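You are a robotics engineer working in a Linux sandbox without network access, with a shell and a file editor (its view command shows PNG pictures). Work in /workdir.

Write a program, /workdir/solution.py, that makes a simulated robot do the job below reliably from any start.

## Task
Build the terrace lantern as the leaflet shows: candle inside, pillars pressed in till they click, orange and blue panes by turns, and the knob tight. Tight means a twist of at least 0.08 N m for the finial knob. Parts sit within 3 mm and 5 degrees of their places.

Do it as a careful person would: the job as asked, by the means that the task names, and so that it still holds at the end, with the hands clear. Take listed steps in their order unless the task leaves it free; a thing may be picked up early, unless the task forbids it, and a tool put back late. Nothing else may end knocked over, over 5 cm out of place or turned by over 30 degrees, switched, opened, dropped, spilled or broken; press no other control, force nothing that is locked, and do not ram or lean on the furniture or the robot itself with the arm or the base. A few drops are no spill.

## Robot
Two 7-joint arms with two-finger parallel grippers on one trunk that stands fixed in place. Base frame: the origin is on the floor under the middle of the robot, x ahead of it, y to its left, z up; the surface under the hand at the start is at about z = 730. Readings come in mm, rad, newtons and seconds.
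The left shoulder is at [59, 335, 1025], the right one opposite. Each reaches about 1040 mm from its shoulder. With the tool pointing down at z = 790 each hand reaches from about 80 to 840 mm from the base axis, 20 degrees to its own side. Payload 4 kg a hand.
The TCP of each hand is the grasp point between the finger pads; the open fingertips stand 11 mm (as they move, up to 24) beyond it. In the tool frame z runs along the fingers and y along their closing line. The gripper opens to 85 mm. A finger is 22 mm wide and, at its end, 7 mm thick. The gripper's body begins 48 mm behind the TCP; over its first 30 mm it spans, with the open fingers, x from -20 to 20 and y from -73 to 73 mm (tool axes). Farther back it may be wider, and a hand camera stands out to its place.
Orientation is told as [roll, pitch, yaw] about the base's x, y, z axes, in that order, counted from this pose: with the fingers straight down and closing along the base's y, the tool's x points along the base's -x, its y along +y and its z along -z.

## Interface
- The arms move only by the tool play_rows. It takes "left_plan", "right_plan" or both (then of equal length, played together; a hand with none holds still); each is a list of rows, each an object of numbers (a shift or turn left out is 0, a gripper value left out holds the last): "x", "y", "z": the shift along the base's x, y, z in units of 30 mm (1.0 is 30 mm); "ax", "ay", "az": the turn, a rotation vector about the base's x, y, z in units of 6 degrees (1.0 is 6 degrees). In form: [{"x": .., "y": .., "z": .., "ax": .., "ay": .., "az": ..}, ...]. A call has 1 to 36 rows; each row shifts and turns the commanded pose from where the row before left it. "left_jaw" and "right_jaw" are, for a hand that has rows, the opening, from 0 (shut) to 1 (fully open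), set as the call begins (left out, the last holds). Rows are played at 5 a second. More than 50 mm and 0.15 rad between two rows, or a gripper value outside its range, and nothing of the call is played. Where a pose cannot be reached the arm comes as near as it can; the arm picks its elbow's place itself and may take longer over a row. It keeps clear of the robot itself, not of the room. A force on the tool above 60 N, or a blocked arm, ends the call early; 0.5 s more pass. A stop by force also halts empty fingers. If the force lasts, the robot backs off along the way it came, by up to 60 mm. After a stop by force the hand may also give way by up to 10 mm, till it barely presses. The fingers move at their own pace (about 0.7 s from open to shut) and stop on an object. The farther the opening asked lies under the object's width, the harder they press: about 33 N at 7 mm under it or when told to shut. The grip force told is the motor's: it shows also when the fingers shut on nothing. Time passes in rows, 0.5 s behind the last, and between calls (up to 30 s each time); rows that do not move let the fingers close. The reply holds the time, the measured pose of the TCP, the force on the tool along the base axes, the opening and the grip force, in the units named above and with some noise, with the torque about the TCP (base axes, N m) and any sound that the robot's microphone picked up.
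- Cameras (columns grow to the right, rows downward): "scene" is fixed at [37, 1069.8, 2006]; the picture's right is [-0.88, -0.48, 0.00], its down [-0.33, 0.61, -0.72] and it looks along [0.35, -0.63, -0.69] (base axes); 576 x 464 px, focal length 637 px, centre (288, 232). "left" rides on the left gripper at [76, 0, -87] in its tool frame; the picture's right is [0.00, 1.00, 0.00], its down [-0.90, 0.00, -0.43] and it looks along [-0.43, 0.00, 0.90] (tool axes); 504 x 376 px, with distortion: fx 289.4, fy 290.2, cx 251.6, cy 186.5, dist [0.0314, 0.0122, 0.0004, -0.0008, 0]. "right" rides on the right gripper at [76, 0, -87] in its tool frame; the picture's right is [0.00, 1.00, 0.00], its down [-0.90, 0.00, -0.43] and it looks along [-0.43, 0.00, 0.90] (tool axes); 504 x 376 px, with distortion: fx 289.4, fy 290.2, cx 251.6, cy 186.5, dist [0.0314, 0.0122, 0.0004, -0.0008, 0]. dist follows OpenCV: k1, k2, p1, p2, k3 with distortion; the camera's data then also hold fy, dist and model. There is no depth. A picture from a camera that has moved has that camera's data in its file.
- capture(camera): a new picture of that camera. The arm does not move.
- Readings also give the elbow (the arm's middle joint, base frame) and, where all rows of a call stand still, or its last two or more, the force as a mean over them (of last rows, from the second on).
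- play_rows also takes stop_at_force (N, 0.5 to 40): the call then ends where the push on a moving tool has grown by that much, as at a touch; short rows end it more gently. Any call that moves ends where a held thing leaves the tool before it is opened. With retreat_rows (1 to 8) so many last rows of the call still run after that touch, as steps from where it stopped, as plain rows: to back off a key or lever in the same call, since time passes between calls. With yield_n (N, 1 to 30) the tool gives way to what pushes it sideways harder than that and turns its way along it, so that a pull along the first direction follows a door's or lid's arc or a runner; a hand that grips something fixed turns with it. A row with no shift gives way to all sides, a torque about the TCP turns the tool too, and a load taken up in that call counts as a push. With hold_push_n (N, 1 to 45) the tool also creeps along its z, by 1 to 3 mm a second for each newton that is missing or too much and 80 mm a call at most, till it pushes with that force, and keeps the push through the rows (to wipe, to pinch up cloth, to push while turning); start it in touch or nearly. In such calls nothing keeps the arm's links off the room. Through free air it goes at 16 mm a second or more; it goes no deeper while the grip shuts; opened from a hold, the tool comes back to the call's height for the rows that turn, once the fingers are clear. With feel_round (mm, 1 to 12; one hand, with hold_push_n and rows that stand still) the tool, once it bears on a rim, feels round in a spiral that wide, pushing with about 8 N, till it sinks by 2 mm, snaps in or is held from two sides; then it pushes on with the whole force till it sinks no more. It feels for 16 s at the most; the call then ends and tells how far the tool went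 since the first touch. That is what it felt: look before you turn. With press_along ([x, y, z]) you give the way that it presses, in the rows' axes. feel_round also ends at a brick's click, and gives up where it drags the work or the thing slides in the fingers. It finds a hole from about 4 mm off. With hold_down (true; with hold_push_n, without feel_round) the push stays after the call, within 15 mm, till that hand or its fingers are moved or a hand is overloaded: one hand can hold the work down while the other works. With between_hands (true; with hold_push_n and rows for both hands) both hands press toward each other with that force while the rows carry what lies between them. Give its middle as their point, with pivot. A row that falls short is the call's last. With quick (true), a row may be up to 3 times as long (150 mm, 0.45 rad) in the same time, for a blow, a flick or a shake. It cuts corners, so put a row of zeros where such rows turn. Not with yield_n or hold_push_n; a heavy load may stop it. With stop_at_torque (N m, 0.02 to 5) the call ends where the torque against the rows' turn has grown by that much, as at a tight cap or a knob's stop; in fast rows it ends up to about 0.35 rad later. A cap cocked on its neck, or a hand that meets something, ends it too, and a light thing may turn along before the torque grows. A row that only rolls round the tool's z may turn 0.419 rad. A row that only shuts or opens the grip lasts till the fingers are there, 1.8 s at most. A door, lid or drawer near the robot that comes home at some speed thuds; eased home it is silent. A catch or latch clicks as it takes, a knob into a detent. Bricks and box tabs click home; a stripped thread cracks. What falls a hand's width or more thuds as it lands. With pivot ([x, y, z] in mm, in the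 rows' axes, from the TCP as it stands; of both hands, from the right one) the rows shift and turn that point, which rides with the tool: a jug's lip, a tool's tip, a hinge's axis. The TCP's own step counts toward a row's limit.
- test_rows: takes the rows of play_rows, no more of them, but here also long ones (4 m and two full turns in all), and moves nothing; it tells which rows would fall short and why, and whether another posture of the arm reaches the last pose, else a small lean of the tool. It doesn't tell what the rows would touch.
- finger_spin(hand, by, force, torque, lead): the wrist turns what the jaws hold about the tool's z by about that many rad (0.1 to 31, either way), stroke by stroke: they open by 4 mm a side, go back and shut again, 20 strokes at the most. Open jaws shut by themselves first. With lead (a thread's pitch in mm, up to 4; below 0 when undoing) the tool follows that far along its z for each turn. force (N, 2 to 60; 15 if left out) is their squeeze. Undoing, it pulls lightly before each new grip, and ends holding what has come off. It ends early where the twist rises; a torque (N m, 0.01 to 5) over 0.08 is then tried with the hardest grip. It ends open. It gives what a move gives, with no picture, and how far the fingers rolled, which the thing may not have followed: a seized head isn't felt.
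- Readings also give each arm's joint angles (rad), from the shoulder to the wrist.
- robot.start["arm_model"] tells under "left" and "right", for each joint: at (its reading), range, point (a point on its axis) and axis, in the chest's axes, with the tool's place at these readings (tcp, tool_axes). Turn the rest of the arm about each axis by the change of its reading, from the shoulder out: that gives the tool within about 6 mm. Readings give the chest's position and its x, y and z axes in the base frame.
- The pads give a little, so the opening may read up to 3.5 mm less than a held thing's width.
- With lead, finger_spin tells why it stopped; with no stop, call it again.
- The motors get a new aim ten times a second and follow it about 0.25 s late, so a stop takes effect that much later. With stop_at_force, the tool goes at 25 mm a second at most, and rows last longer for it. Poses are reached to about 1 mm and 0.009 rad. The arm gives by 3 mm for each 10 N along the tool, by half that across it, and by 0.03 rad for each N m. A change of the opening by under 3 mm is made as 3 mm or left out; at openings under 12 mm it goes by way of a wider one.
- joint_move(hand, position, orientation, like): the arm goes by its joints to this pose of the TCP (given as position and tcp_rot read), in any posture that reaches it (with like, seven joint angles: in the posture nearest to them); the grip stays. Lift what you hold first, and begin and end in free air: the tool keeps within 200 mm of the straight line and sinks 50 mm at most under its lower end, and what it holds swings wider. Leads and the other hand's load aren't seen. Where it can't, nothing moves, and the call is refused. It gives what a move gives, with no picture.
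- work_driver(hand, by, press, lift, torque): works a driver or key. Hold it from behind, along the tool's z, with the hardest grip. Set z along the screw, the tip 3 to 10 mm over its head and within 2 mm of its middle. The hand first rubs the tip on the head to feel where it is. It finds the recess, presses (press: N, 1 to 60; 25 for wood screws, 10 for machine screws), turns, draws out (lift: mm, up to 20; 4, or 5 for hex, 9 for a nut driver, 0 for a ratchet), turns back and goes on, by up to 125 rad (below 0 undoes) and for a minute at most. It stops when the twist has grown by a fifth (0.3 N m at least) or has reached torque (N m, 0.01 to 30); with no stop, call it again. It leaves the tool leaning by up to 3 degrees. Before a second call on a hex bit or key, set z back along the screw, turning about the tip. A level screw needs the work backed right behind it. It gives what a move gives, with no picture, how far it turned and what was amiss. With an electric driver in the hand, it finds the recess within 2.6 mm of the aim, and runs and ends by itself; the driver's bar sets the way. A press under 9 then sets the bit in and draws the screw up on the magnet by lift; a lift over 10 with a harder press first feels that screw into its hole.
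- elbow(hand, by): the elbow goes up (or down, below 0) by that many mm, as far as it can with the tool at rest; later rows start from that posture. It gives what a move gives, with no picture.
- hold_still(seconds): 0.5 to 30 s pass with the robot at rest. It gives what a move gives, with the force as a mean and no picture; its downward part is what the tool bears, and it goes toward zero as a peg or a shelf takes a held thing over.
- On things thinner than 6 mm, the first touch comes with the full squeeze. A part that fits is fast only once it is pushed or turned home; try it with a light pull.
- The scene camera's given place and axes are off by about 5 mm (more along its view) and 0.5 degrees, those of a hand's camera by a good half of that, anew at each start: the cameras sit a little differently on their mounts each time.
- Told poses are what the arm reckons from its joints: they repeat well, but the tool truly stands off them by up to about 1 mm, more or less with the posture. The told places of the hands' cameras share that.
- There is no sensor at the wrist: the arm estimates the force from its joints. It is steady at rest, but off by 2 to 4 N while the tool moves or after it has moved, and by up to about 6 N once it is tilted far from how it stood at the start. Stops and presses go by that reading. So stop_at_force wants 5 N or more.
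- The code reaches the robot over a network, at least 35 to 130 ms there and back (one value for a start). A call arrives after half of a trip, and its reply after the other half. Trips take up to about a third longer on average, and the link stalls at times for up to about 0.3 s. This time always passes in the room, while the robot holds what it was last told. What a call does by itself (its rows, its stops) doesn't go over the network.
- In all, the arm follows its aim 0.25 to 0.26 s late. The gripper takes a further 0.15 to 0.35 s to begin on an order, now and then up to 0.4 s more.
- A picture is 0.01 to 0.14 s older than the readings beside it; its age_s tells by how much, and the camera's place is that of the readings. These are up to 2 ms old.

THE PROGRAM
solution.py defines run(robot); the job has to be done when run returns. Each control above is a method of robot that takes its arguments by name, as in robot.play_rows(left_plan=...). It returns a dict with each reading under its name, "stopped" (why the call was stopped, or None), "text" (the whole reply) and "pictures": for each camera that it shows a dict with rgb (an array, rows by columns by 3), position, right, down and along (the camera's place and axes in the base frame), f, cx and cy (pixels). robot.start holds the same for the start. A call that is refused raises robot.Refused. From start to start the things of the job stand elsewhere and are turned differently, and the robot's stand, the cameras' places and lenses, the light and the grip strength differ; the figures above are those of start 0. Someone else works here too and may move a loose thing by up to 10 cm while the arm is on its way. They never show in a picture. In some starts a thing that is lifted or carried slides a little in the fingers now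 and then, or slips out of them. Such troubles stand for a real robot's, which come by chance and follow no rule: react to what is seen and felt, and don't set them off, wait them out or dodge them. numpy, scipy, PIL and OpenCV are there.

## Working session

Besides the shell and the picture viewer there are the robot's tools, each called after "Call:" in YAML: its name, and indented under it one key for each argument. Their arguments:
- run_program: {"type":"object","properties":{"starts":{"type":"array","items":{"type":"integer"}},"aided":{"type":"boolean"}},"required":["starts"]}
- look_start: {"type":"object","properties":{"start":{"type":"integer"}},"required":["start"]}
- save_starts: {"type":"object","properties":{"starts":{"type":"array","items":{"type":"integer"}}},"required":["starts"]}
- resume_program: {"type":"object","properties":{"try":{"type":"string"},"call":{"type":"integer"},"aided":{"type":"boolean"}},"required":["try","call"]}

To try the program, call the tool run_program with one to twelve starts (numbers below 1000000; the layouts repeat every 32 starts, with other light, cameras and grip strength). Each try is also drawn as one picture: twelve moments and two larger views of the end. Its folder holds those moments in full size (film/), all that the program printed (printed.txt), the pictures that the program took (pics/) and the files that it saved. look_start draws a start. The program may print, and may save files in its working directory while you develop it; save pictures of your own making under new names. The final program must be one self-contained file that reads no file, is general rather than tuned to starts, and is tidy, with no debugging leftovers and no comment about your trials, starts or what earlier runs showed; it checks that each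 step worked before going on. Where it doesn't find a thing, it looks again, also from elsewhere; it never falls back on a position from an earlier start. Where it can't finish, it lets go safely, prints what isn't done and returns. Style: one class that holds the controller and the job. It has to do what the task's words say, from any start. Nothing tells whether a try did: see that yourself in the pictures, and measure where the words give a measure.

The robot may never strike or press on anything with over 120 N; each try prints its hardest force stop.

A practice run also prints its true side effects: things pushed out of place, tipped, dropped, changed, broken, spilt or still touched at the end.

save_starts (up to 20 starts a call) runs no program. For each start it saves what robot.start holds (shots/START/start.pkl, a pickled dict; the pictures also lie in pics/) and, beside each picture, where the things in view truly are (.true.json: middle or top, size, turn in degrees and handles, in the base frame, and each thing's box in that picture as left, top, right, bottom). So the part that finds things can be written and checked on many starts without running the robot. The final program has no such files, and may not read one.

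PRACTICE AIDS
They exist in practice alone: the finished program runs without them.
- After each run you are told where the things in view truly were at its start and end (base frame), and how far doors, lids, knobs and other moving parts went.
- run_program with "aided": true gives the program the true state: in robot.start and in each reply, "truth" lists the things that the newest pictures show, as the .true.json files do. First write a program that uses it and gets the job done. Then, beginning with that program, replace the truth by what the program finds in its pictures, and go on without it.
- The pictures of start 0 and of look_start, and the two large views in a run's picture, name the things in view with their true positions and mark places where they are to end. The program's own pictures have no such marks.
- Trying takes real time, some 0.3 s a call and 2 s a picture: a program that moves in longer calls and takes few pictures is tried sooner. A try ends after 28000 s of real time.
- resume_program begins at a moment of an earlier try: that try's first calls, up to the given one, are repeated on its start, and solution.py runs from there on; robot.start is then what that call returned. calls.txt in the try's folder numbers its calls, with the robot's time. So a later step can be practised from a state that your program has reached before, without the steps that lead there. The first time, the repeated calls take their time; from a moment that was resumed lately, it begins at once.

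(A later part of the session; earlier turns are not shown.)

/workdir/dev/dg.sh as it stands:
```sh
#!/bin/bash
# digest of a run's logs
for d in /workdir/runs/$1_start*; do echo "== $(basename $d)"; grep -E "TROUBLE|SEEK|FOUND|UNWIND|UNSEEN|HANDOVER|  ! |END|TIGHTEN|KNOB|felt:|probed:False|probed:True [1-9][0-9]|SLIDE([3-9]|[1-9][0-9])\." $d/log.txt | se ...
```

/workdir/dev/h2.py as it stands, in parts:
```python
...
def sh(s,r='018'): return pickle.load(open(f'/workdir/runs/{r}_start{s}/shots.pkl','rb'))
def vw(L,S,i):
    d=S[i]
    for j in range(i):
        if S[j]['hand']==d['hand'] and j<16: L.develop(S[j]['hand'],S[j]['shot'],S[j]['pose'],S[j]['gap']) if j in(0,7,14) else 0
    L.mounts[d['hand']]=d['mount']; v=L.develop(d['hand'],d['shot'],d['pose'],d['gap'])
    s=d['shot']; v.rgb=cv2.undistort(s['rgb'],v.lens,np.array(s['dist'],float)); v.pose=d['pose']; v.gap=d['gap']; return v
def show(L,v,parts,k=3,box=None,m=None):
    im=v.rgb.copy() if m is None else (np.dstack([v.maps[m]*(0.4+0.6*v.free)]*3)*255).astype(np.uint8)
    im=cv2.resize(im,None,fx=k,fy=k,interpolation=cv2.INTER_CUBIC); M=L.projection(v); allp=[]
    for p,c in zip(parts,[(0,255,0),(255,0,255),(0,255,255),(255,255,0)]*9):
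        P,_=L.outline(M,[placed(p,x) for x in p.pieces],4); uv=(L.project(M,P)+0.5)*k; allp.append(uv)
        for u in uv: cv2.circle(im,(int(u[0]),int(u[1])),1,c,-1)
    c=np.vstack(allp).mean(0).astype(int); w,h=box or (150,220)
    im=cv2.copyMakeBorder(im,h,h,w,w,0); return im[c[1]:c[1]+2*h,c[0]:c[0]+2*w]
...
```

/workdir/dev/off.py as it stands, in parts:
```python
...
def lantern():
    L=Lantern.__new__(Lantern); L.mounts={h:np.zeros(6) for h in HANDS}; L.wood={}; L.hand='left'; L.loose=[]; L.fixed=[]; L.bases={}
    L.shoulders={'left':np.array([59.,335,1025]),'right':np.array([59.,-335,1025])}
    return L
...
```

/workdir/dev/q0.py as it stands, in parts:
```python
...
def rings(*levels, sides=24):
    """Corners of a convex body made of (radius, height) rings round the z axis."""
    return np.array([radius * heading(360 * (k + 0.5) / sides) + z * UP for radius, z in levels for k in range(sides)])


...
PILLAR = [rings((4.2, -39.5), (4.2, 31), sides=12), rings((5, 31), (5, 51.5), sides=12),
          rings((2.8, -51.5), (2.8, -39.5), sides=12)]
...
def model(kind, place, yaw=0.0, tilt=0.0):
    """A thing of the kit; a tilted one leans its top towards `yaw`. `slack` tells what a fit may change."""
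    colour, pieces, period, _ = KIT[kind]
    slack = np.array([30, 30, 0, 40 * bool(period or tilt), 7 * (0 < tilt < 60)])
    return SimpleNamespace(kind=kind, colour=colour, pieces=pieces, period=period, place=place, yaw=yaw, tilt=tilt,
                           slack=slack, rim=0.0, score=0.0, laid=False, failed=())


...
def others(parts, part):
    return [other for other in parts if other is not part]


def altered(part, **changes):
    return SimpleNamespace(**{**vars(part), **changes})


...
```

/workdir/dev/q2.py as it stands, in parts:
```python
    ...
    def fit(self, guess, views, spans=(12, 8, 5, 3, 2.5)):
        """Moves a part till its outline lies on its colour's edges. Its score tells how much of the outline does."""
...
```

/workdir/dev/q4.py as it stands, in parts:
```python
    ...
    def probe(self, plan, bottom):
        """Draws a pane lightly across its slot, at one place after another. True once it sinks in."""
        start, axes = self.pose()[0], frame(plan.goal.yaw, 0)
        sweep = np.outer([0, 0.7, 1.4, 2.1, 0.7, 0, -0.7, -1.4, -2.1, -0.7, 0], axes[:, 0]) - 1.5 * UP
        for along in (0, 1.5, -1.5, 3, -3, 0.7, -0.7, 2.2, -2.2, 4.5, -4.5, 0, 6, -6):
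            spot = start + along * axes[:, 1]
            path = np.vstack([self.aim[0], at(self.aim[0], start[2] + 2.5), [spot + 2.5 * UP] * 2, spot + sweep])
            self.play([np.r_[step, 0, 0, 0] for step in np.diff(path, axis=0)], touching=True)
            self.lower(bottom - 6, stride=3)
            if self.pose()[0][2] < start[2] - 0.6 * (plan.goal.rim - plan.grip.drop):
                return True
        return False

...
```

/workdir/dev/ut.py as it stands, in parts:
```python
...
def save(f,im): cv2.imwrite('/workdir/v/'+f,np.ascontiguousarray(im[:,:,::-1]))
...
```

```bash
cd /workdir/dev && sed -i 's#\$d/log.txt | sed#$d/log.txt | grep -v "row 1 (row 1" | sed#; s#/; the commanded pose is now the.\*//#/; the commanded pose is now the.*//; s/out of reach, approached as far as the arm can/OOR/; s/ .1 is at the.*//; s/..(left|right) joints allow[^"]*", .the (left|right) tool//; s/, .stopped in row 2.*//#' dg.sh; cat dg.sh | tail -1 | cut -c1-60; awk '$1>1005' ../runs/025_start1/log.txt | cut -c1-200 | grep -v "row 1 (row 1" | head -20; cat > k6.py <<'EOF'
from h2 import *
L=lantern(); S=sh(1,'025'); ims=[]
for i in (28,45,77,104):
    v=vw(L,S,i); ims.append(cv2.resize(v.rgb,(402,300)))
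    print(i,[(t['name'][:8],t['centre'].tolist() if hasattr(t['centre'],'tolist') else t['centre'],t['yaw'],t['tilt']) for t in (S[i]['truth']['things'] if isinstance(S[i]['truth'],dict) else S[i]['truth']) if t['tilt']>5 and 'pane' in t['name']])
save('a.png',np.hstack(ims))
EOF
python k6.py
```

```text
for d in /workdir/runs/$1_start*; do echo "== $(basename $d)
1011 TROUBLE ~blue l42/20>120/-70 #75 d[-4.3 -6.6] s0.84 q0.4,0.0,1.0,-1.4 held[0. 0.] gap34.4/0N RECOVER gap34.4 at[591. -19. 771.] #76 d[ 1.8 -1. ] s0.83 stopped in row 1 (left hand): the held thing
1042 ~blue l42/20>120/-70 #77 d[-2.7 -8.7] s0.84
1074 ~blue l42/20>120/-70 #78 d[-2.9 -8.6] s0.84
1107 ~blue l42/20>120/-70 #79 d[-2.9 -8.6] s0.84
1140 ~blue l42/20>120/-70 #80 d[-2.7 -8.6] s0.85
1172 ~blue l42/20>120/-70 #81 d[-2.7 -8.7] s0.85
1205 ~blue l42/20>120/-70 #82 d[-2.9 -8.7] s0.85
1238 ~blue l42/20>120/-70 #83 d[-3.  -8.6] s0.85
1283 TROUBLE ~blue l42/20>120/-70 #84 d[ 4.4 -3.3] s0.63 q0.4,0.0,1.0,-1.4 held[-2.3  4.5] gap35.2/8N RECOVER gap35.2 at[601. -16. 774.] #85 d[3.6 2.1] s0.62 the blue pane is not in the fingers
1329 TROUBLE ~blue l42/20>120/-70 #86 d[ 5.6 -4. ] s0.63 q0.4,0.0,1.0,-1.4 held[-0.3  1.3] gap40.0/20N RECOVER gap40.0 at[601. -17. 770.] #87 d[3.6 1.8] s0.61 the blue pane is not in the fingers
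1362 ~blue l42/20>120/-70 #88 d[ -1.7 -11. ] s0.85
1394 ~blue l42/16>120/-74 #89 d[ -2.5 -11.4] s0.85
1427 ~blue l42/16>120/-74 #90 d[ -2.4 -11.5] s0.85
1460 ~blue l42/16>120/-74 #91 d[ -2.4 -11.5] s0.85
1493 ~blue l42/16>120/-74 #92 d[ -2.5 -11.3] s0.85
1525 ~blue l42/16>120/-74 #93 d[ -2.4 -10.7] s0.85
1558 ~blue l42/16>120/-74 #94 d[ -2.6 -11.5] s0.86
1591 ~blue l42/16>120/-74 #95 d[ 0.4 -9.4] s0.66
1623 ~blue l42/16>120/-74 #96 d[ -2.3 -11.4] s0.85
1656 ~blue l42/16>120/-74 #97 d[ -2.6 -11.4] s0.85
28 []
45 [('orange g', [678.0, -96.0, 750.0], -98.0, 90), ('blue gla', [585.0, -17.0, 757.0], -51.0, 90)]
77 [('orange g', [678.0, -96.0, 750.0], -98.0, 90), ('blue gla', [586.0, -24.0, 758.0], -54.0, 90)]
104 [('orange g', [678.0, -96.0, 750.0], -98.0, 90), ('blue gla', [587.0, -26.0, 758.0], -55.0, 90)]
```

View /workdir/v/a.png

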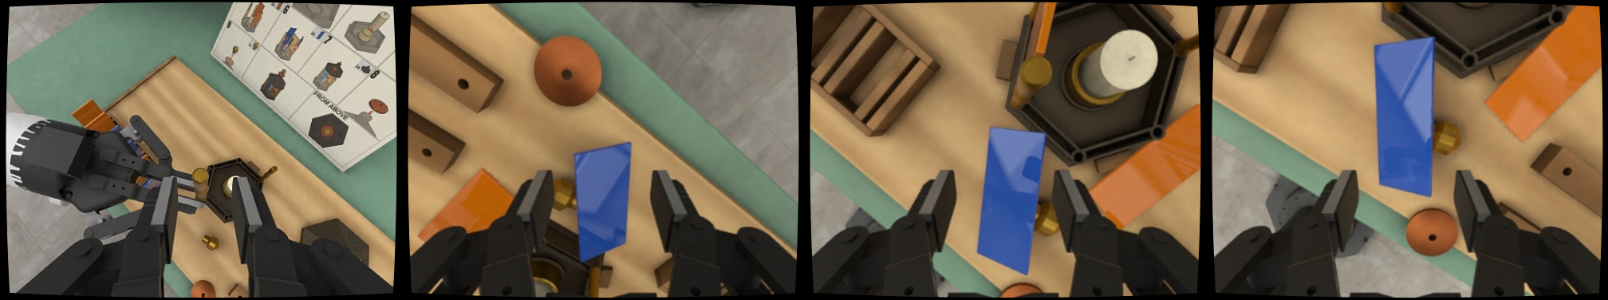

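```bash
cd /workdir/dev && python - <<'EOF'
p='q0.py'; t=open(p).read()
t=t.replace("    return [other for other in parts if other is not part]","    return [other for other in parts if np.linalg.norm(other.place - part.place) > 1]")
open(p,'w').write(t)
p='q4.py'; t=open(p).read()
t=t.replace('''        for along in (0, 1.5, -1.5, 3, -3, 0.7, -0.7, 2.2, -2.2, 4.5, -4.5, 0, 6, -6):
            spot = start + along * axes[:, 1]
''','''        offsets = [(0, 1.5), (1.5, 0.5), (0, 3), (1.5, -1.2), (1.5, 2.4), (0, 4.5), (0, 0.7), (1.5, -3), (0, 6)]
        for across, along in [(0, 0)] + [(side * across, side * along) for across, along in offsets for side in (1, -1)]:
            spot = start + axes @ [across, along, 0]
''')
open(p,'w').write(t)
EOF
cat > k7.py <<'EOF'
from h2 import *
L=lantern(); ims=[]
for r,s,i,pl in (('025',1,28,(613,0,1030)),('025',1,34,(613,0,1030)),('025',136,29,(664,0,1030)),('024',1,48,(613,0,965)),('024',136,50,(664,0,965))):
    v=vw(L,sh(s,r),i); g=model('pillar',np.array(pl,float)); g.slack[2]=4; fs=[]
    for pcs in (PILLAR,[PILLAR[1]],[rings((5,50),(5,51.5),sides=12)]):
        for sp in ((8,5,3,2.5),(18,12,8,5,3,2.5)):
            f=L.fit(altered(g,pieces=pcs),[v],sp); print((f.place-g.place).round(1),'%.2f'%f.score,end=' | ')
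        fs.append(f)
    print(); ims.append(show(L,v,[g,fs[1]],k=4,box=(130,130)))
save('a.png',np.hstack(ims))
EOF
python k7.py
```

```text
[-1.6  0.4 -0.2] 0.46 | [-1.6  0.4 -0.2] 0.46 | [-1.5  0.6 -0.9] 0.52 | [-1.5  0.6 -1. ] 0.52 | [-1.7  0.3  0.2] 0.96 | [-1.7  0.3  0.2] 0.96 | 
[-0.3  0.  -3.1] 0.52 | [-0.3  0.  -3.1] 0.52 | [-0.8 -0.6 -1.2] 0.52 | [-0.8 -0.6 -1.2] 0.52 | [-0.8 -0.8 -0.9] 0.92 | [-0.8 -0.8 -0.9] 0.92 | 
[0.  0.2 0.4] 0.39 | [0.  0.2 0.4] 0.39 | [-0.   0.1  0.6] 0.55 | [0.  0.2 0.4] 0.55 | [-0.6 -0.1  1.6] 1.00 | [-0.6 -0.1  1.6] 1.00 | 
[-0.4 -0.7 -3.3] 0.51 | [-0.4 -0.7 -3.3] 0.51 | [-0.5 -0.7 -3.5] 0.66 | [-0.5 -0.7 -3.5] 0.66 | [-0.2 -0.9 -2.4] 1.00 | [-0.2 -0.9 -2.4] 1.00 | 
[-5.   0.5 -1. ] 0.89 | [-5.   0.5 -1.1] 0.88 | [-5.   0.5 -1.1] 1.00 | [-5.   0.5 -1.1] 1.00 | [-5.   0.5 -0.9] 1.00 | [-5.   0.5 -0.9] 1.00 | 
```

View /workdir/v/a.png

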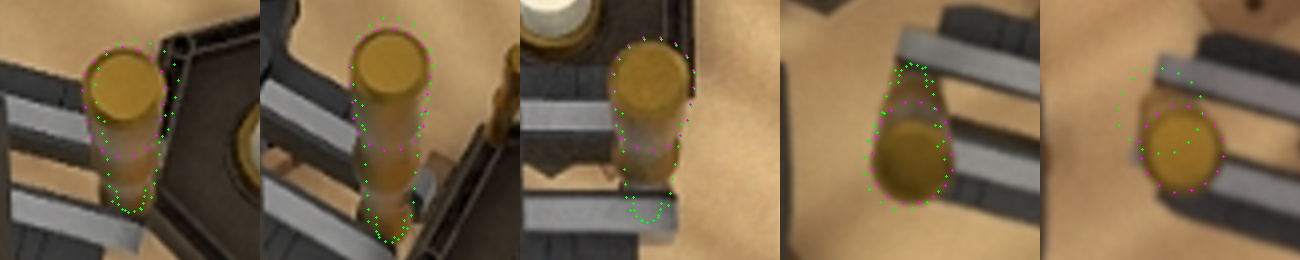

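```bash
cd /workdir/dev && wc -l q*.py log.py && cat q0.py
```

```text
  202 q0.py
  138 q1.py
  243 q2.py
  159 q3.py
  435 q4.py
   95 log.py
 1272 total
"""Builds the terrace lantern in the leaflet's order: cup, candle, pillars, panes, roof, cowl, knob.

Lengths are in mm, angles in degrees, places in the robot's base frame.
"""
from collections import namedtuple
from contextlib import suppress
from itertools import permutations, product
from types import SimpleNamespace

import cv2
import numpy as np
from scipy.ndimage import map_coordinates
from scipy.optimize import least_squares
from scipy.spatial import ConvexHull, cKDTree
from scipy.spatial.transform import Rotation

HANDS = ("left", "right")
SIDES = {"left": 1, "right": -1}
X, Y, UP = np.eye(3)
STILL = np.zeros(6)
BOARD = 745.0                           # height of the work board's top
RING, APOTHEM, RIM = 58.0, 50.2, 765.0  # the base: radius of its sockets and of its slots, height of their rim
THREAD = 6 * 360                        # how far the knob turns on its stud
UPPER_ARM, FOREARM, WRIST, REACH = 421.0, 314.0, 309.5, 722.0
CAMERA, GAZE = np.array([76.0, 0.0, -87.0]), np.array([-0.43, 0.0, 0.903])  # the hand camera in the tool frame


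def turn(axis, degrees):
    return Rotation.from_rotvec(np.radians(degrees) * axis).as_matrix()


def heading(degrees):
    return np.array([np.cos(np.radians(degrees)), np.sin(np.radians(degrees)), 0.0])


def bearing(vector):
    return np.degrees(np.arctan2(vector[1], vector[0]))


def wrap(degrees, period=360):
    return (degrees + period / 2) % period - period / 2


def at(point, z):
    return np.array([point[0], point[1], z], float)


def apart(one, other):
    return np.hypot(one[0] - other[0], one[1] - other[1])


def frame(yaw, tilt):
    """Axes whose z is tilted towards `yaw` and whose y is level."""
    ahead, (cos, sin, _) = heading(yaw), heading(tilt)
    return np.array([cos * ahead - sin * UP, heading(yaw + 90), sin * ahead + cos * UP]).T


def tool(yaw, lean):
    """Tool axes with the camera towards `yaw` and the fingers leaning that way."""
    return frame(yaw, -lean) * [1, -1, -1]


def rings(*levels, sides=24):
    """Corners of a convex body made of (radius, height) rings round the z axis."""
    return np.array([radius * heading(360 * (k + 0.5) / sides) + z * UP for radius, z in levels for k in range(sides)])


def slab(x, y, z):
    return np.array(list(product((-x, x), (-y, y), (-z, z))), float)


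PILLAR = [rings((4.2, -39.5), (4.2, 31), sides=12), rings((5, 31), (5, 51.5), sides=12),
          rings((2.8, -51.5), (2.8, -39.5), sides=12)]
PANE, PANE_TOP = [slab(1.5, 23, 52)], [slab(1.5, 23, 0.3) + 51.7 * UP]

# A rack: the kinds of part that it holds, what shows of one, their seats, and its wooden frame.
Rack = namedtuple("Rack", "kinds shown seats wood")
RACKS = {
    "pillar rack": Rack(["pillar"], rings((4.4, -34), (4.8, 51.5), sides=12),
                        [x * X + y * Y for x in (-30, 30) for y in (-60, 0, 60)],
                        [slab(12, 85, 10) + x * X - 44.5 * UP for x in (-30, 30)]),
    "pane rack": Rack(["orange pane", "blue pane"], slab(1.5, 23, 42) + 10 * UP,
                      [x * X for x in range(-95, 96, 38)], [slab(118, 33, 12) - 40 * UP]),
}
FILLED = {kind: [rack.shown + seat for seat in rack.seats] for kind, rack in RACKS.items()}

# The kit: colour, convex pieces about the middle, period of the turn about z (0 if round), and the ways in which
# a thing may rest, as (height of the middle, tilt): upright, propped on the board's edge, or on its side.
KIT = {
    "base": ("dark", [rings((69, -10), (69, -6), (63, 10), sides=6)], 60, [(755, 0)]),
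    "pillar rack": ("brass", FILLED["pillar rack"], 180, [(799.5, 0)]),
    "pane rack": ("glass", FILLED["pane rack"], 180, [(797, 0)]),
    "cup": ("brass", [rings((20, -11), (20, 11))], 0, [(756, 0), (751, 38)]),
    "candle": ("wax", [rings((15, -25), (15, 25))], 0, [(770, 0), (760, 90)]),
    "pillar": ("brass", PILLAR, 0, [(750, 90), (796.5, 0)]),
    "orange pane": ("orange", PANE, 180, [(746.5, 90), (797, 0)]),
    "blue pane": ("blue", PANE, 180, [(746.5, 90), (797, 0)]),
    "roof": ("dark", [rings((69.3, -41), (69.3, -32.5), (16, 2), sides=6), rings((14, 2), (14, 22.5)),
                      rings((3, 22.5), (3, 41), sides=8)], 60, [(786, 0)]),
    "cowl": ("copper", [rings((22, -4.5), (22, -1), (6.5, 4.5))], 0, [(749.5, 0), (746, 35)]),
    "knob": ("brass", [rings((7, -6), (11.6, -2.1), (11.6, 8), (2.8, 15.9)), rings((6.6, -15.9), (6.6, -6))], 0,
             [(757, 90)]),
}
REDDISH = {"brass", "orange", "copper"}

# A grip: the part's width, the opening before it, the gripped point's height over the part's middle and its
# distance from the pad's two lowest edges, the best lean, the hand's yaws about the part (None if free), how far the
# fingertips may feel on for the board, how far above its seat the part is let go, and what the hand's camera sees.
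Grip = namedtuple("Grip", "width opening height inset lean yaws feel drop shown", defaults=(None, 0, 0, None))
PANE_GRIPS = [Grip(3, 22, 39, 10, 28, (90, 270), shown=PANE_TOP), Grip(46, 60, 50.5, 5.5, 25, (0, 180), drop=12)]
GRIPS = {
    "cup": [Grip(39, 58, 4.5, 7, 20)],
    "candle": [Grip(30, 50, 13, 8, 20)],
    "pillar": [Grip(9.6, 30, 14, 10, 20)],
    "orange pane": PANE_GRIPS,
    "blue pane": PANE_GRIPS,
    "roof": [Grip(28, 48, 15, 7.5, 20)],
    "cowl": [Grip(43.5, 52, 2.6, 6, 12, feel=4)],
    "knob": [Grip(23.6, 42, 3, 8, 50)],
}
FLAT_GRIPS = [Grip(46, 55, height, 1.3, 0, feel=4) for height in (-5, -22, -38)]
FALLEN_GRIPS = {
    "candle": [Grip(30, 42 + 0.6 * skew, height, 8, 0, (skew, -skew, 180 + skew, 180 - skew))
               for height, skew in product((-8, -16), (0, 20))],
    "pillar": [Grip(9.6, 22 + 0.7 * skew, height, 4, 0, (skew, -skew, 180 + skew, 180 - skew), feel=4)
               for height, skew in product((-8, -22, -34), (0, 25, 50))],
    "orange pane": FLAT_GRIPS,
    "blue pane": FLAT_GRIPS,
}

# A seat: height of the seated part's middle, and how much higher at least the part stands when it has missed the seat.
SEATS = {"cup": (760, 3.5), "candle": (778, 18), "pillar": (804, 12), "orange pane": (801, 16), "blue pane": (801, 16),
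         "roof": (888, 5), "cowl": (915.3, 16), "knob": (942, 3)}


def model(kind, place, yaw=0.0, tilt=0.0):
    """A thing of the kit; a tilted one leans its top towards `yaw`. `slack` tells what a fit may change."""
    colour, pieces, period, _ = KIT[kind]
    slack = np.array([30, 30, 0, 40 * bool(period or tilt), 7 * (0 < tilt < 60)])
    return SimpleNamespace(kind=kind, colour=colour, pieces=pieces, period=period, place=place, yaw=yaw, tilt=tilt,
                           slack=slack, rim=0.0, score=0.0, laid=False, failed=())


def seated(kind, place, yaw=0.0):
    """A part as it stands in the lantern."""
    height, rim = SEATS[kind]
    return altered(model(kind, at(place, height), yaw), rim=rim)


def fallen(part):
    return part.kind in FALLEN_GRIPS and part.tilt > 60


def reverse(part):
    """A lying part end for end."""
    return altered(part, yaw=part.yaw + 180, tilt=180 - part.tilt)


def others(parts, part):
    return [other for other in parts if np.linalg.norm(other.place - part.place) > 1]


def altered(part, **changes):
    return SimpleNamespace(**{**vars(part), **changes})


def placed(part, points):
    return part.place + points @ frame(part.yaw, part.tilt).T


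def corners(part):
    return placed(part, np.vstack(part.pieces))


class Trouble(Exception):
    """A step did not work, but may be tried again."""


class Stuck(Trouble):
    """The arm's joints do not let the hand go on."""


class Defeat(Exception):
    """The job cannot be finished."""


class Lantern:
    def __init__(self, robot):
        self.robot = robot
        self.state = robot.start
        self.hand = "left"
        self.aims = {hand: self.pose(hand) for hand in HANDS}
        arms = self.state["arm_model"]
        self.shoulders = {hand: np.add(self.state["chest position"], arms[hand]["point"][1]) for hand in HANDS}
        self.roll_signs = {hand: np.sign(np.dot(arms[hand]["axis"][6], arms[hand]["tool_axes"][2])) for hand in HANDS}
        self.mounts = {hand: np.zeros(6) for hand in HANDS}
        self.postures = {hand: self.state[hand + "_joint angles"] for hand in HANDS}
        self.bases = {}     # the base, as each hand finds it
        self.wood = {}      # the board's colour, as each camera shows it
        self.loose = []     # parts still to be fitted
        self.fixed = []     # the base, the racks and the parts fitted
        self.clicked = False
```

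```bash
cd /workdir/dev && cat q1.py
```

```text
    # ------------------------------------------------------------------ moving

    def pose(self, hand=None):
        hand = hand or self.hand
        axes = Rotation.from_euler("xyz", self.state[hand + "_tcp_rot"]).as_matrix() * [-1, 1, -1]
        return np.array(self.state[hand + "_position"], float), axes

    @property
    def aim(self):
        return self.aims[self.hand]

    @property
    def gap(self):
        return self.state[self.hand + "_finger_gap"]

    def play(self, steps, opening=None, touching=False, **options):
        """Plays steps (shift, rotation vector in rad) and keeps track of the commanded pose. True if all of them ran."""
        if opening is not None:
            options[self.hand + "_jaw"] = float(np.clip(opening / 85, 0, 1))
        for first in range(0, len(steps), 36):
            chunk = np.array(steps[first:first + 36])
            rows = np.c_[chunk[:, :3] / 30, np.degrees(chunk[:, 3:]) / 6].tolist()
            plan = [dict(zip(("x", "y", "z", "ax", "ay", "az"), row)) for row in rows]
            self.state = self.robot.play_rows(**{self.hand + "_plan": plan}, **options)
            self.clicked |= "heard: snap" in self.state["text"]
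            place, axes = self.aim
            for step in chunk:
                place, axes = place + step[:3], Rotation.from_rotvec(step[3:]).as_matrix() @ axes
            now, now_axes = self.aims[self.hand] = self.pose()
            if any(words in str(self.state["stopped"]) for words in ("left the tool", "passed its limit")):
                raise Trouble(self.state["stopped"])
            if self.state["stopped"] or "out of reach" in self.state["text"] or "feel_round" in options:
                return False
            if not touching:
                share = 0.2 if np.linalg.norm(now - place) < 1.8 else 1.0
                error = Rotation.from_matrix(now_axes @ axes.T).as_rotvec()
                place, axes = place + share * (now - place), Rotation.from_rotvec(share * error).as_matrix() @ axes
            self.aims[self.hand] = place, axes
        return True

    @staticmethod
    def steps(start, end, stride=40.0):
        shift = end[0] - start[0]
        angle = Rotation.from_matrix(end[1] @ start[1].T).as_rotvec()
        count = int(max(1, np.ceil(np.linalg.norm(shift) / stride), np.ceil(np.linalg.norm(angle) / 0.13)))
        return [np.r_[shift, angle] / count] * count

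    def go(self, place, axes=None, stride=40.0, **options):
        return self.play(self.steps(self.aim, (place, self.aim[1] if axes is None else axes), stride), **options)

    def move(self, *poses, stride=40.0, **options):
        """Goes through free air by way of these poses, and makes sure that the hand has come to the last one."""
        legs = zip((self.aim,) + poses, poses)
        self.play([step for start, end in legs for step in self.steps(start, end, stride)] + [STILL], **options)
        for _ in range(3):
            place, axes = self.pose()
            if np.linalg.norm(place - poses[-1][0]) < 2.5 and np.abs(axes - poses[-1][1]).max() < 0.03:
                return
            self.go(*poses[-1], stride=20)
        raise Stuck("the hand does not get to its place")

    def rise(self, height, stride=40.0, **options):
        place = self.aim[0]
        if place[2] < height - 1:
            self.go(at(place, height), stride=stride, **options)

    def travel(self, place, axes, hang=28.0, **options):
        """Goes to a pose over the top of everything, with a load that hangs so far under the TCP."""
        height = self.ceiling(hang)
        (here, facing), over = self.aim, (at(place, max(place[2], height)), axes)
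        try:
            self.move(*[(at(here, height), facing)] * int(here[2] < height - 1), over, **options)
        except Stuck:
            self.unwind(axes, hang)
            self.move(over, **options)
        if place[2] < height:
            self.move((place, axes), **options)

    def unwind(self, axes, hang):
        """Takes the hand to free air and turns the arm's joints back to their plain posture there."""
        place = at(self.shoulders[self.hand] * [0, 0.8, 0] + 540 * X, self.ceiling(hang) + 70)
        self.rise(place[2] - 60, stride=25)
        self.go(place, stride=25)
        angles = Rotation.from_matrix(axes * [-1, 1, -1]).as_euler("xyz")
        try:
            self.state = self.robot.joint_move(hand=self.hand, position=place.tolist(), orientation=angles.tolist(),
                                               like=self.postures[self.hand])
        except self.robot.Refused as refusal:
            raise Trouble("the arm cannot be turned back") from refusal
        self.aims[self.hand] = self.pose()

    def lower(self, height, force=5.0, stride=4.0):
        """Feels its way down to a height. True if it touches something first."""
        return not self.go(at(self.aim[0], height), stride=stride, stop_at_force=force)

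    def grasp(self, opening):
        self.play([STILL], opening, touching=True)

    def roll(self, degrees):
        count = int(np.ceil(abs(degrees) / 23))
        self.play([np.r_[0, 0, 0, self.aim[1][:, 2] * np.radians(degrees / count)]] * count + [STILL])

    def flip(self):
        """Rolls the hand by half a turn, the way on which the last joint has room."""
        self.roll(-180 * self.roll_signs[self.hand] * (np.sign(self.state[self.hand + "_joint angles"][6]) or 1))

    def unflip(self):
        """Rolls the hand back if its camera hangs under it."""
        axes = self.aim[1]
        if axes[2, 0] < -0.4:
            self.flip()

    def swing(self, centre, degrees, stride, **options):
        """Turns the hand about the upright line through a point."""
        count = int(np.ceil(abs(degrees) / stride))
        path = [centre + turn(UP, angle) @ (self.aim[0] - centre) for angle in np.linspace(0, degrees, count + 1)]
        return self.play([np.r_[step, np.radians(degrees / count) * UP] for step in np.diff(path, axis=0)], **options)

    def park(self):
        self.travel(np.array([430, 400 * SIDES[self.hand], 1010]), tool(0, 15), 40, opening=85)

    def use(self, hand):
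        if hand != self.hand:
            self.park()
            self.hand = hand
        if abs(self.state[hand + "_joint angles"][4]) > 1.9:
            self.unwind(tool(0, 25), 28)

    def face(self, target, spot):
        """Brings the hand to where a target stands at `spot` in the tool frame, as upright as it can reach."""
        yaw = bearing(target - self.shoulders[self.hand])
        for lean in range(25, 62, 3):
            axes = tool(yaw, lean)
            place = target - axes @ spot
            if np.linalg.norm(self.arm(self.hand, place, axes)) < REACH - 7:
                break
        self.travel(place, axes, opening=85)
```

```bash
cd /workdir/dev && cat q2.py
```

```text
    # ------------------------------------------------------------------ seeing

    @staticmethod
    def body(opening):
        """The hand as balls (x, y, z, radius) in the tool frame."""
        tip, side = Lantern.fingertip(opening), opening / 2
        finger = [(x, side + 4, tip - z, 5.5) for x in (-6, 6) for z in (5.5, 13, 21)]
        finger += [(0, side + 8, tip - 32, 13), (0, side + 12, tip - 46, 16), (0, 40 + opening / 7, -60, 22), (0, 18, -72, 26)]
        balls = finger + [(x, -y, z, r) for x, y, z, r in finger]
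        balls += [(0, 0, z, 43) for z in range(-105, -320, -35)]
        return np.array(balls + [(82, 0, -100, 30), (55, 25, -155, 30), (55, -25, -155, 30)], float)

    @staticmethod
    def fingertip(opening):
        """How far the fingertips stand beyond the TCP."""
        return np.interp(opening, [0, 24, 40, 46, 60, 85], [24, 23.6, 22.2, 21.3, 18.6, 11])

    def see(self):
        return self.develop(self.hand, self.robot.capture(camera=self.hand)["pictures"][self.hand], self.pose(), self.gap)

    def develop(self, hand, shot, pose, opening):
        """Turns a picture into maps of the kit's colours, which are judged against the board's wood."""
        lens = np.array([[shot["f"], 0, shot["cx"]], [0, shot.get("fy", shot["f"]), shot["cy"]], [0, 0, 1]])
        bend = np.array(shot.get("dist", np.zeros(5)), float)
        rgb = cv2.GaussianBlur(cv2.undistort(shot["rgb"].astype(np.float32), lens, bend), (0, 0), 0.6)
        free = cv2.undistort(np.ones(rgb.shape[:2], np.float32), lens, bend)
        red, green, blue = (rgb[::3, ::3] + 1).reshape(-1, 3).T
        woody = (red > 1.08 * green) & (red < 1.5 * green) & (blue > 0.5 * green) & (blue < 0.88 * green) & (green > 80)
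        if woody.mean() > 0.08 or hand not in self.wood:
            sample = np.c_[red, green, blue][woody] if woody.any() else np.array([[185, 150, 105]])
            self.wood[hand] = np.median(sample[sample[:, 1] >= np.percentile(sample[:, 1], 30)], axis=0)
        logs = np.log((rgb + 3) / (self.wood[hand] + 2)).astype(np.float32)
        light = logs[..., 1]
        warm, cool = logs[..., 0] - light, logs[..., 2] - light
        hue = warm + 0.12 * cool

        def ramp(value, low, high):
            return np.clip((value - low) / (high - low), 0, 1)

        maps = {
            "brass": ramp(cool, -0.08, -0.4) * ramp(hue, 0.23, 0.16),
            "orange": ramp(cool, 0, -0.15) * ramp(hue, 0.06, 0.16) * ramp(light, -1.3, -1),
            "copper": ramp(hue, 0.08, 0.3) * ramp(cool, -0.75, -0.5),
            "blue": np.maximum(ramp(cool, 0.3, 0.6), 0.7 * ramp(cool, 0.08, 0.25) * ramp(warm, -0.36, -0.26) * ramp(light, -1, -0.8)),
            "wax": ramp(cool, 0.04, 0.17) * ramp(warm, -0.36, -0.26) * ramp(light, -0.6, -0.35),
            "dark": ramp(np.exp(logs[..., 0]), 0.7, 0.4) * ramp(cool, -0.25, -0.1) * ramp(cool, 0.55, 0.4),
            "light": np.exp(light),
        }
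        maps["glass"] = np.maximum(maps["orange"], maps["blue"])
        left, _, right = np.linalg.svd(np.c_[shot["right"], shot["down"], shot["along"]])
        view = SimpleNamespace(hand=hand, lens=lens, axes=left @ right, place=np.array(shot["position"], float), maps=maps)
        sphere = np.vstack([rings((1, 0), sides=12) @ turn(axis, 90) for axis in np.eye(3)])
        for *centre, radius in self.body(opening)[:20]:
            ball = centre + (radius + 2.5) * sphere
            ball[:, 1] = np.clip(ball[:, 1], *np.sort(np.sign(centre[1]) * np.array([opening / 2, 99])))
            pixels = self.project(self.projection(view), pose[0] + ball @ pose[1].T)
            cv2.fillConvexPoly(free, cv2.convexHull(np.round(pixels).astype(np.int32)), 0)
        view.free = (free > 0.99).astype(np.float32)
        return view

    def projection(self, view, mount=None):
        mount = self.mounts[view.hand] if mount is None else mount
        axes = view.axes @ Rotation.from_rotvec(mount[3:]).as_matrix()
        return view.lens @ axes.T @ np.c_[np.eye(3), -(view.place + view.axes @ mount[:3])]

    @staticmethod
    def project(matrix, points):
        seen = points @ matrix[:, :3].T + matrix[:, 3]
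        return seen[..., :2] / np.maximum(seen[..., 2:], 1.0)

    @staticmethod
    def sample(image, pixels):
        return map_coordinates(image, [pixels[..., 1], pixels[..., 0]], order=1, mode="constant")

    def outline(self, matrix, pieces, spacing):
        """Points of convex pieces that lie on their common silhouette, with its outward normals in the picture."""
        flats = [self.project(matrix, piece).astype(np.float32) for piece in pieces]
        orders = [cv2.convexHull(flat, returnPoints=False)[:, 0] for flat in flats]
        points, normals = [], []
        for piece, flat, order in zip(pieces, flats, orders):
            loop = np.r_[order, order[0]]
            sides = np.diff(flat[loop], axis=0)
            ends = np.r_[0, np.cumsum(np.linalg.norm(sides, axis=1) + 1e-6)]
            marks = np.linspace(0, ends[-1], int(np.clip(ends[-1] / spacing, 16, 160)), endpoint=False) + 0.01
            side = np.minimum(np.searchsorted(ends, marks) - 1, len(sides) - 1)
            length = np.diff(ends)[side, None]
            share = (marks - ends[side])[:, None] / length
            mine = piece[loop[side]] * (1 - share) + piece[loop[side + 1]] * share
            outward = sides[side] @ np.array([[0, -1], [1, 0]]) / length
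            keep = np.ones(len(mine), bool)
            for other, other_order in zip(flats, orders):
                if other is not flat:
                    probes = (self.project(matrix, mine) + 2 * outward).tolist()
                    keep &= [cv2.pointPolygonTest(other[other_order], probe, False) < 0 for probe in probes]
            points.append(mine[keep])
            normals.append(outward[keep])
        return np.vstack(points), np.vstack(normals)

    def edges(self, view, part, span):
        """Where the part's colour ends near its expected outline: points, normals, offsets in pixels, strengths."""
        matrix = self.projection(view)
        points, normals = self.outline(matrix, [placed(part, piece) for piece in part.pieces], 2.5)
        offsets = np.arange(-span - 2, span + 2.1, 0.5)
        pixels = self.project(matrix, points)[:, None] + offsets[:, None] * normals[:, None]
        profile = self.sample(view.maps[part.colour], pixels)
        total = np.cumsum(np.c_[np.zeros(len(profile)), profile], axis=1)
        drop = (total[:, 4:-5] - total[:, :-9] - total[:, 9:] + total[:, 5:-4]) / 4
        best = np.argmax(drop * (1 - 0.5 * (offsets[4:-4] / span) ** 2), axis=1)
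        window = np.maximum(drop, 0) ** 4 * (np.abs(np.arange(drop.shape[1]) - best[:, None]) <= 3) + 1e-12
        seen = self.sample(view.free, pixels).min(axis=1) > 0.99
        strength = np.clip(drop[np.arange(len(drop)), best], 0, 1)
        return SimpleNamespace(matrix=matrix, points=points[seen], normals=normals[seen], share=seen.mean(),
                               offset=(window @ offsets[4:-4] / window.sum(axis=1))[seen], strength=strength[seen])

    def fit(self, guess, views, spans=(12, 8, 5, 3, 2.5)):
        """Moves a part till its outline lies on its colour's edges. Its score tells how much of the outline does."""
        part, moved, swell = altered(guess), np.zeros(5), 0.0
        prior = (np.r_[part.slack, 0.3] + 1e-6) ** -2.0
        for span in spans:
            rows, offsets, weights = [], [], []
            for view in views:
                edge = self.edges(view, part, span)
                pixels, arms = self.project(edge.matrix, edge.points), np.radians(edge.points - part.place)
                ways = X, Y, UP, np.cross(UP, arms), np.cross(heading(part.yaw + 90), arms)
                shifts = [(self.project(edge.matrix, edge.points + 1e-3 * way) - pixels) * 1e3 for way in ways]
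                rows.append(np.c_[np.sum(shifts * edge.normals[None], axis=2).T, np.ones(len(arms))])
                offsets.append(edge.offset)
                weights.append(edge.strength ** 2)
            rows, offsets, weights = np.vstack(rows), np.concatenate(offsets), np.concatenate(weights)
            misfit = offsets - swell
            for width in (span / 2, span / 4, 0.4 + span / 10):
                weighted = rows.T * weights / (1 + (misfit / width) ** 2)
                step = np.linalg.solve(weighted @ rows + np.diag(prior), weighted @ offsets - prior * np.r_[moved, 0])
                misfit = offsets - rows @ step
            moved, swell = moved + step[:5] * (part.slack > 0), step[5]
            part.place, part.yaw, part.tilt = guess.place + moved[:3], guess.yaw + moved[3], guess.tilt + moved[4]
        scores = []
        for view in views:
            edge = self.edges(view, part, 2.5)
            tolerance = max(1.3, 0.55 * view.lens[0, 0] / np.linalg.norm(part.place - view.place))
            hits = np.minimum(edge.strength / 0.35, 1) * (np.abs(edge.offset - np.clip(swell, -1, 1)) < tolerance)
            scores += [hits.mean()] if edge.share > 0.4 else []
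        part.score = np.mean(sorted(scores)[-2:]) if scores else 0.0
        return part

    def without(self, view, kind):
        """A view with the known parts blanked out that could be taken for a kind of part."""
        colour, free = KIT[kind][0], view.free.copy()
        for part in self.loose + self.fixed:
            if part.kind not in RACKS and (part.colour == colour or {part.colour, colour} <= REDDISH):
                for piece in part.pieces:
                    hull = cv2.convexHull(np.round(self.project(self.projection(view), placed(part, piece))).astype(np.int32))
                    cv2.polylines(cv2.fillConvexPoly(free, hull, 0), [hull], True, 0, 2)
        return altered(view, free=free)

    def search(self, kind, views):
        """The places at which a kind of thing shows in these views, best first."""
        colour, pieces, period, rests = KIT[kind]
        corner, cell, size = np.array([440.0, -480.0]), 3.0, (190, 350)
        layers = [(np.dstack([view.maps[colour] * view.free, view.free]), self.projection(view)) for view in views]
        probes = np.vstack([piece.mean(0) + share * (piece - piece.mean(0))[np.linspace(0, len(piece) - 1, count, dtype=int)]
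                            for piece in pieces for share, count in ((0.75, 4 + 8 // len(pieces)), (0.3, 2))])
        width = max(np.ptp(np.vstack(pieces)[:, 1]), 16)
        found = []
        for height, tilt in rests:
            yaws = range(0, 360, 15) if tilt == 90 else [180] if tilt else range(0, period or 1, 10)
            covers = []
            for yaw in yaws:
                total = np.zeros((*size[::-1], 2), np.float32)
                for point, (layer, matrix) in product(placed(model(kind, at(corner, height), yaw, tilt), probes), layers):
                    grid = np.c_[np.r_[cell * X, 0], np.r_[cell * Y, 0], np.r_[point, 1]]
                    total += cv2.warpPerspective(layer, matrix @ grid, size, flags=cv2.INTER_LINEAR | cv2.WARP_INVERSE_MAP)
                cover = total[..., 0] / (total[..., 1] + len(probes) / 4)
                covers.append(cv2.GaussianBlur(cover, (0, 0), 0.8) - cv2.GaussianBlur(cover, (0, 0), 0.7 * width / cell))
            cover, best_yaw = np.max(covers, axis=0), np.argmax(covers, axis=0)
            for _ in range(8 if width < 50 else 4):
                _, peak, _, (column, row) = cv2.minMaxLoc(cover)
                cv2.circle(cover, (column, row), int(max(18, 0.6 * width) / cell), 0, -1)
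                for yaw in yaws[best_yaw[row, column]] + np.array([0, 180] if tilt == 90 else [0]):
                    if peak > 0.1:
                        found.append(self.fit(model(kind, at(corner + cell * np.array([column, row]), height), yaw, tilt), views))
        return self.ranked(found)

    @staticmethod
    def ranked(parts):
        """The believable ones of some fits, best first."""
        believable = (part for part in parts if part.score > 0.55 and not (part.slack[4] and part.tilt < 15))
        return sorted(believable, key=lambda part: -part.score)

    def unpack(self, rack, views):
        """The parts that stand in a rack."""
        kinds, shown, seats, _ = RACKS[rack.kind]

        def shows(part):
            top = placed(part, shown[shown[:, 2] > 0] * [0, 0.5, 1])
            return sum(self.sample(view.maps[part.colour] * view.free, self.project(self.projection(view), top)).sum() for view in views)

        parts = [max((model(kind, placed(rack, seat), rack.yaw) for kind in kinds), key=shows) for seat in seats]
        return [self.fit(altered(part, pieces=[shown]), views, (3,)) for part in parts]

    @staticmethod
    def sockets(base):
        return np.array([at(base.place + RING * heading(base.yaw + 30 + 60 * k), RIM) for k in range(6)])

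    def spot_sockets(self, view, base, span):
        """Pixels of the base's six sockets, each a dark hole in a lighter ring, and how plainly they show."""
        matrix, light = self.projection(view), view.maps["light"]
        circle = rings((1, 0))
        floor = np.median(self.sample(light, self.project(matrix, at(base.place, 749) + 32 * circle)))
        light = np.minimum(light / (floor + 1e-3), 1.3)
        pixels, plainness = [], []
        for socket in self.sockets(base):
            best = self.project(matrix, socket)
            ring, *hole = (self.project(matrix, socket + radius * circle) - best for radius in (4.9, 3.0, 1.5))
            for stride, count in ((0.5, 2 * span), (0.1, 5)):
                tries = best + stride * np.mgrid[-count:count + 1, -count:count + 1].reshape(2, -1, 1).transpose(1, 2, 0)
                contrast = self.sample(light, tries + ring).mean(1) - self.sample(light, tries + np.vstack(hole)).mean(1)
                best = tries[contrast.argmax(), 0]
            pixels.append(best)
            plainness.append(contrast.max() * (self.sample(view.free, best + ring).min() > 0.99))
        return np.array(pixels), np.array(plainness)

    def calibrate(self, base, views):
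        """Finds how the camera sits on its hand, and where the base stands, from the sockets in several views."""
        def moved(change):
            return altered(base, place=base.place + at(change, 0), yaw=base.yaw + change[2])

        def misfit(unknown):
            sockets = self.sockets(moved(unknown[6:]))
            errors = [(self.project(self.projection(view, unknown[:6]), sockets) - pixels) * (plain[:, None] > 0.12)
                      for view, (pixels, plain) in zip(views, spots)]
            return np.r_[np.ravel(errors), unknown[:6] / [6, 6, 12, 0.02, 0.02, 0.02]]

        unknown = np.r_[self.mounts[self.hand], 0, 0, 0]
        for _ in range(2):
            spots = [self.spot_sockets(view, self.fit(base, [view]), 3) for view in views]
            result = least_squares(misfit, unknown, loss="soft_l1", x_scale="jac")
            unknown = result.x
            self.mounts[self.hand] = unknown[:6]
        if np.median(np.abs(result.fun)) > 0.8:
            raise Trouble("the base's sockets do not show plainly")
        return moved(unknown[6:])
```

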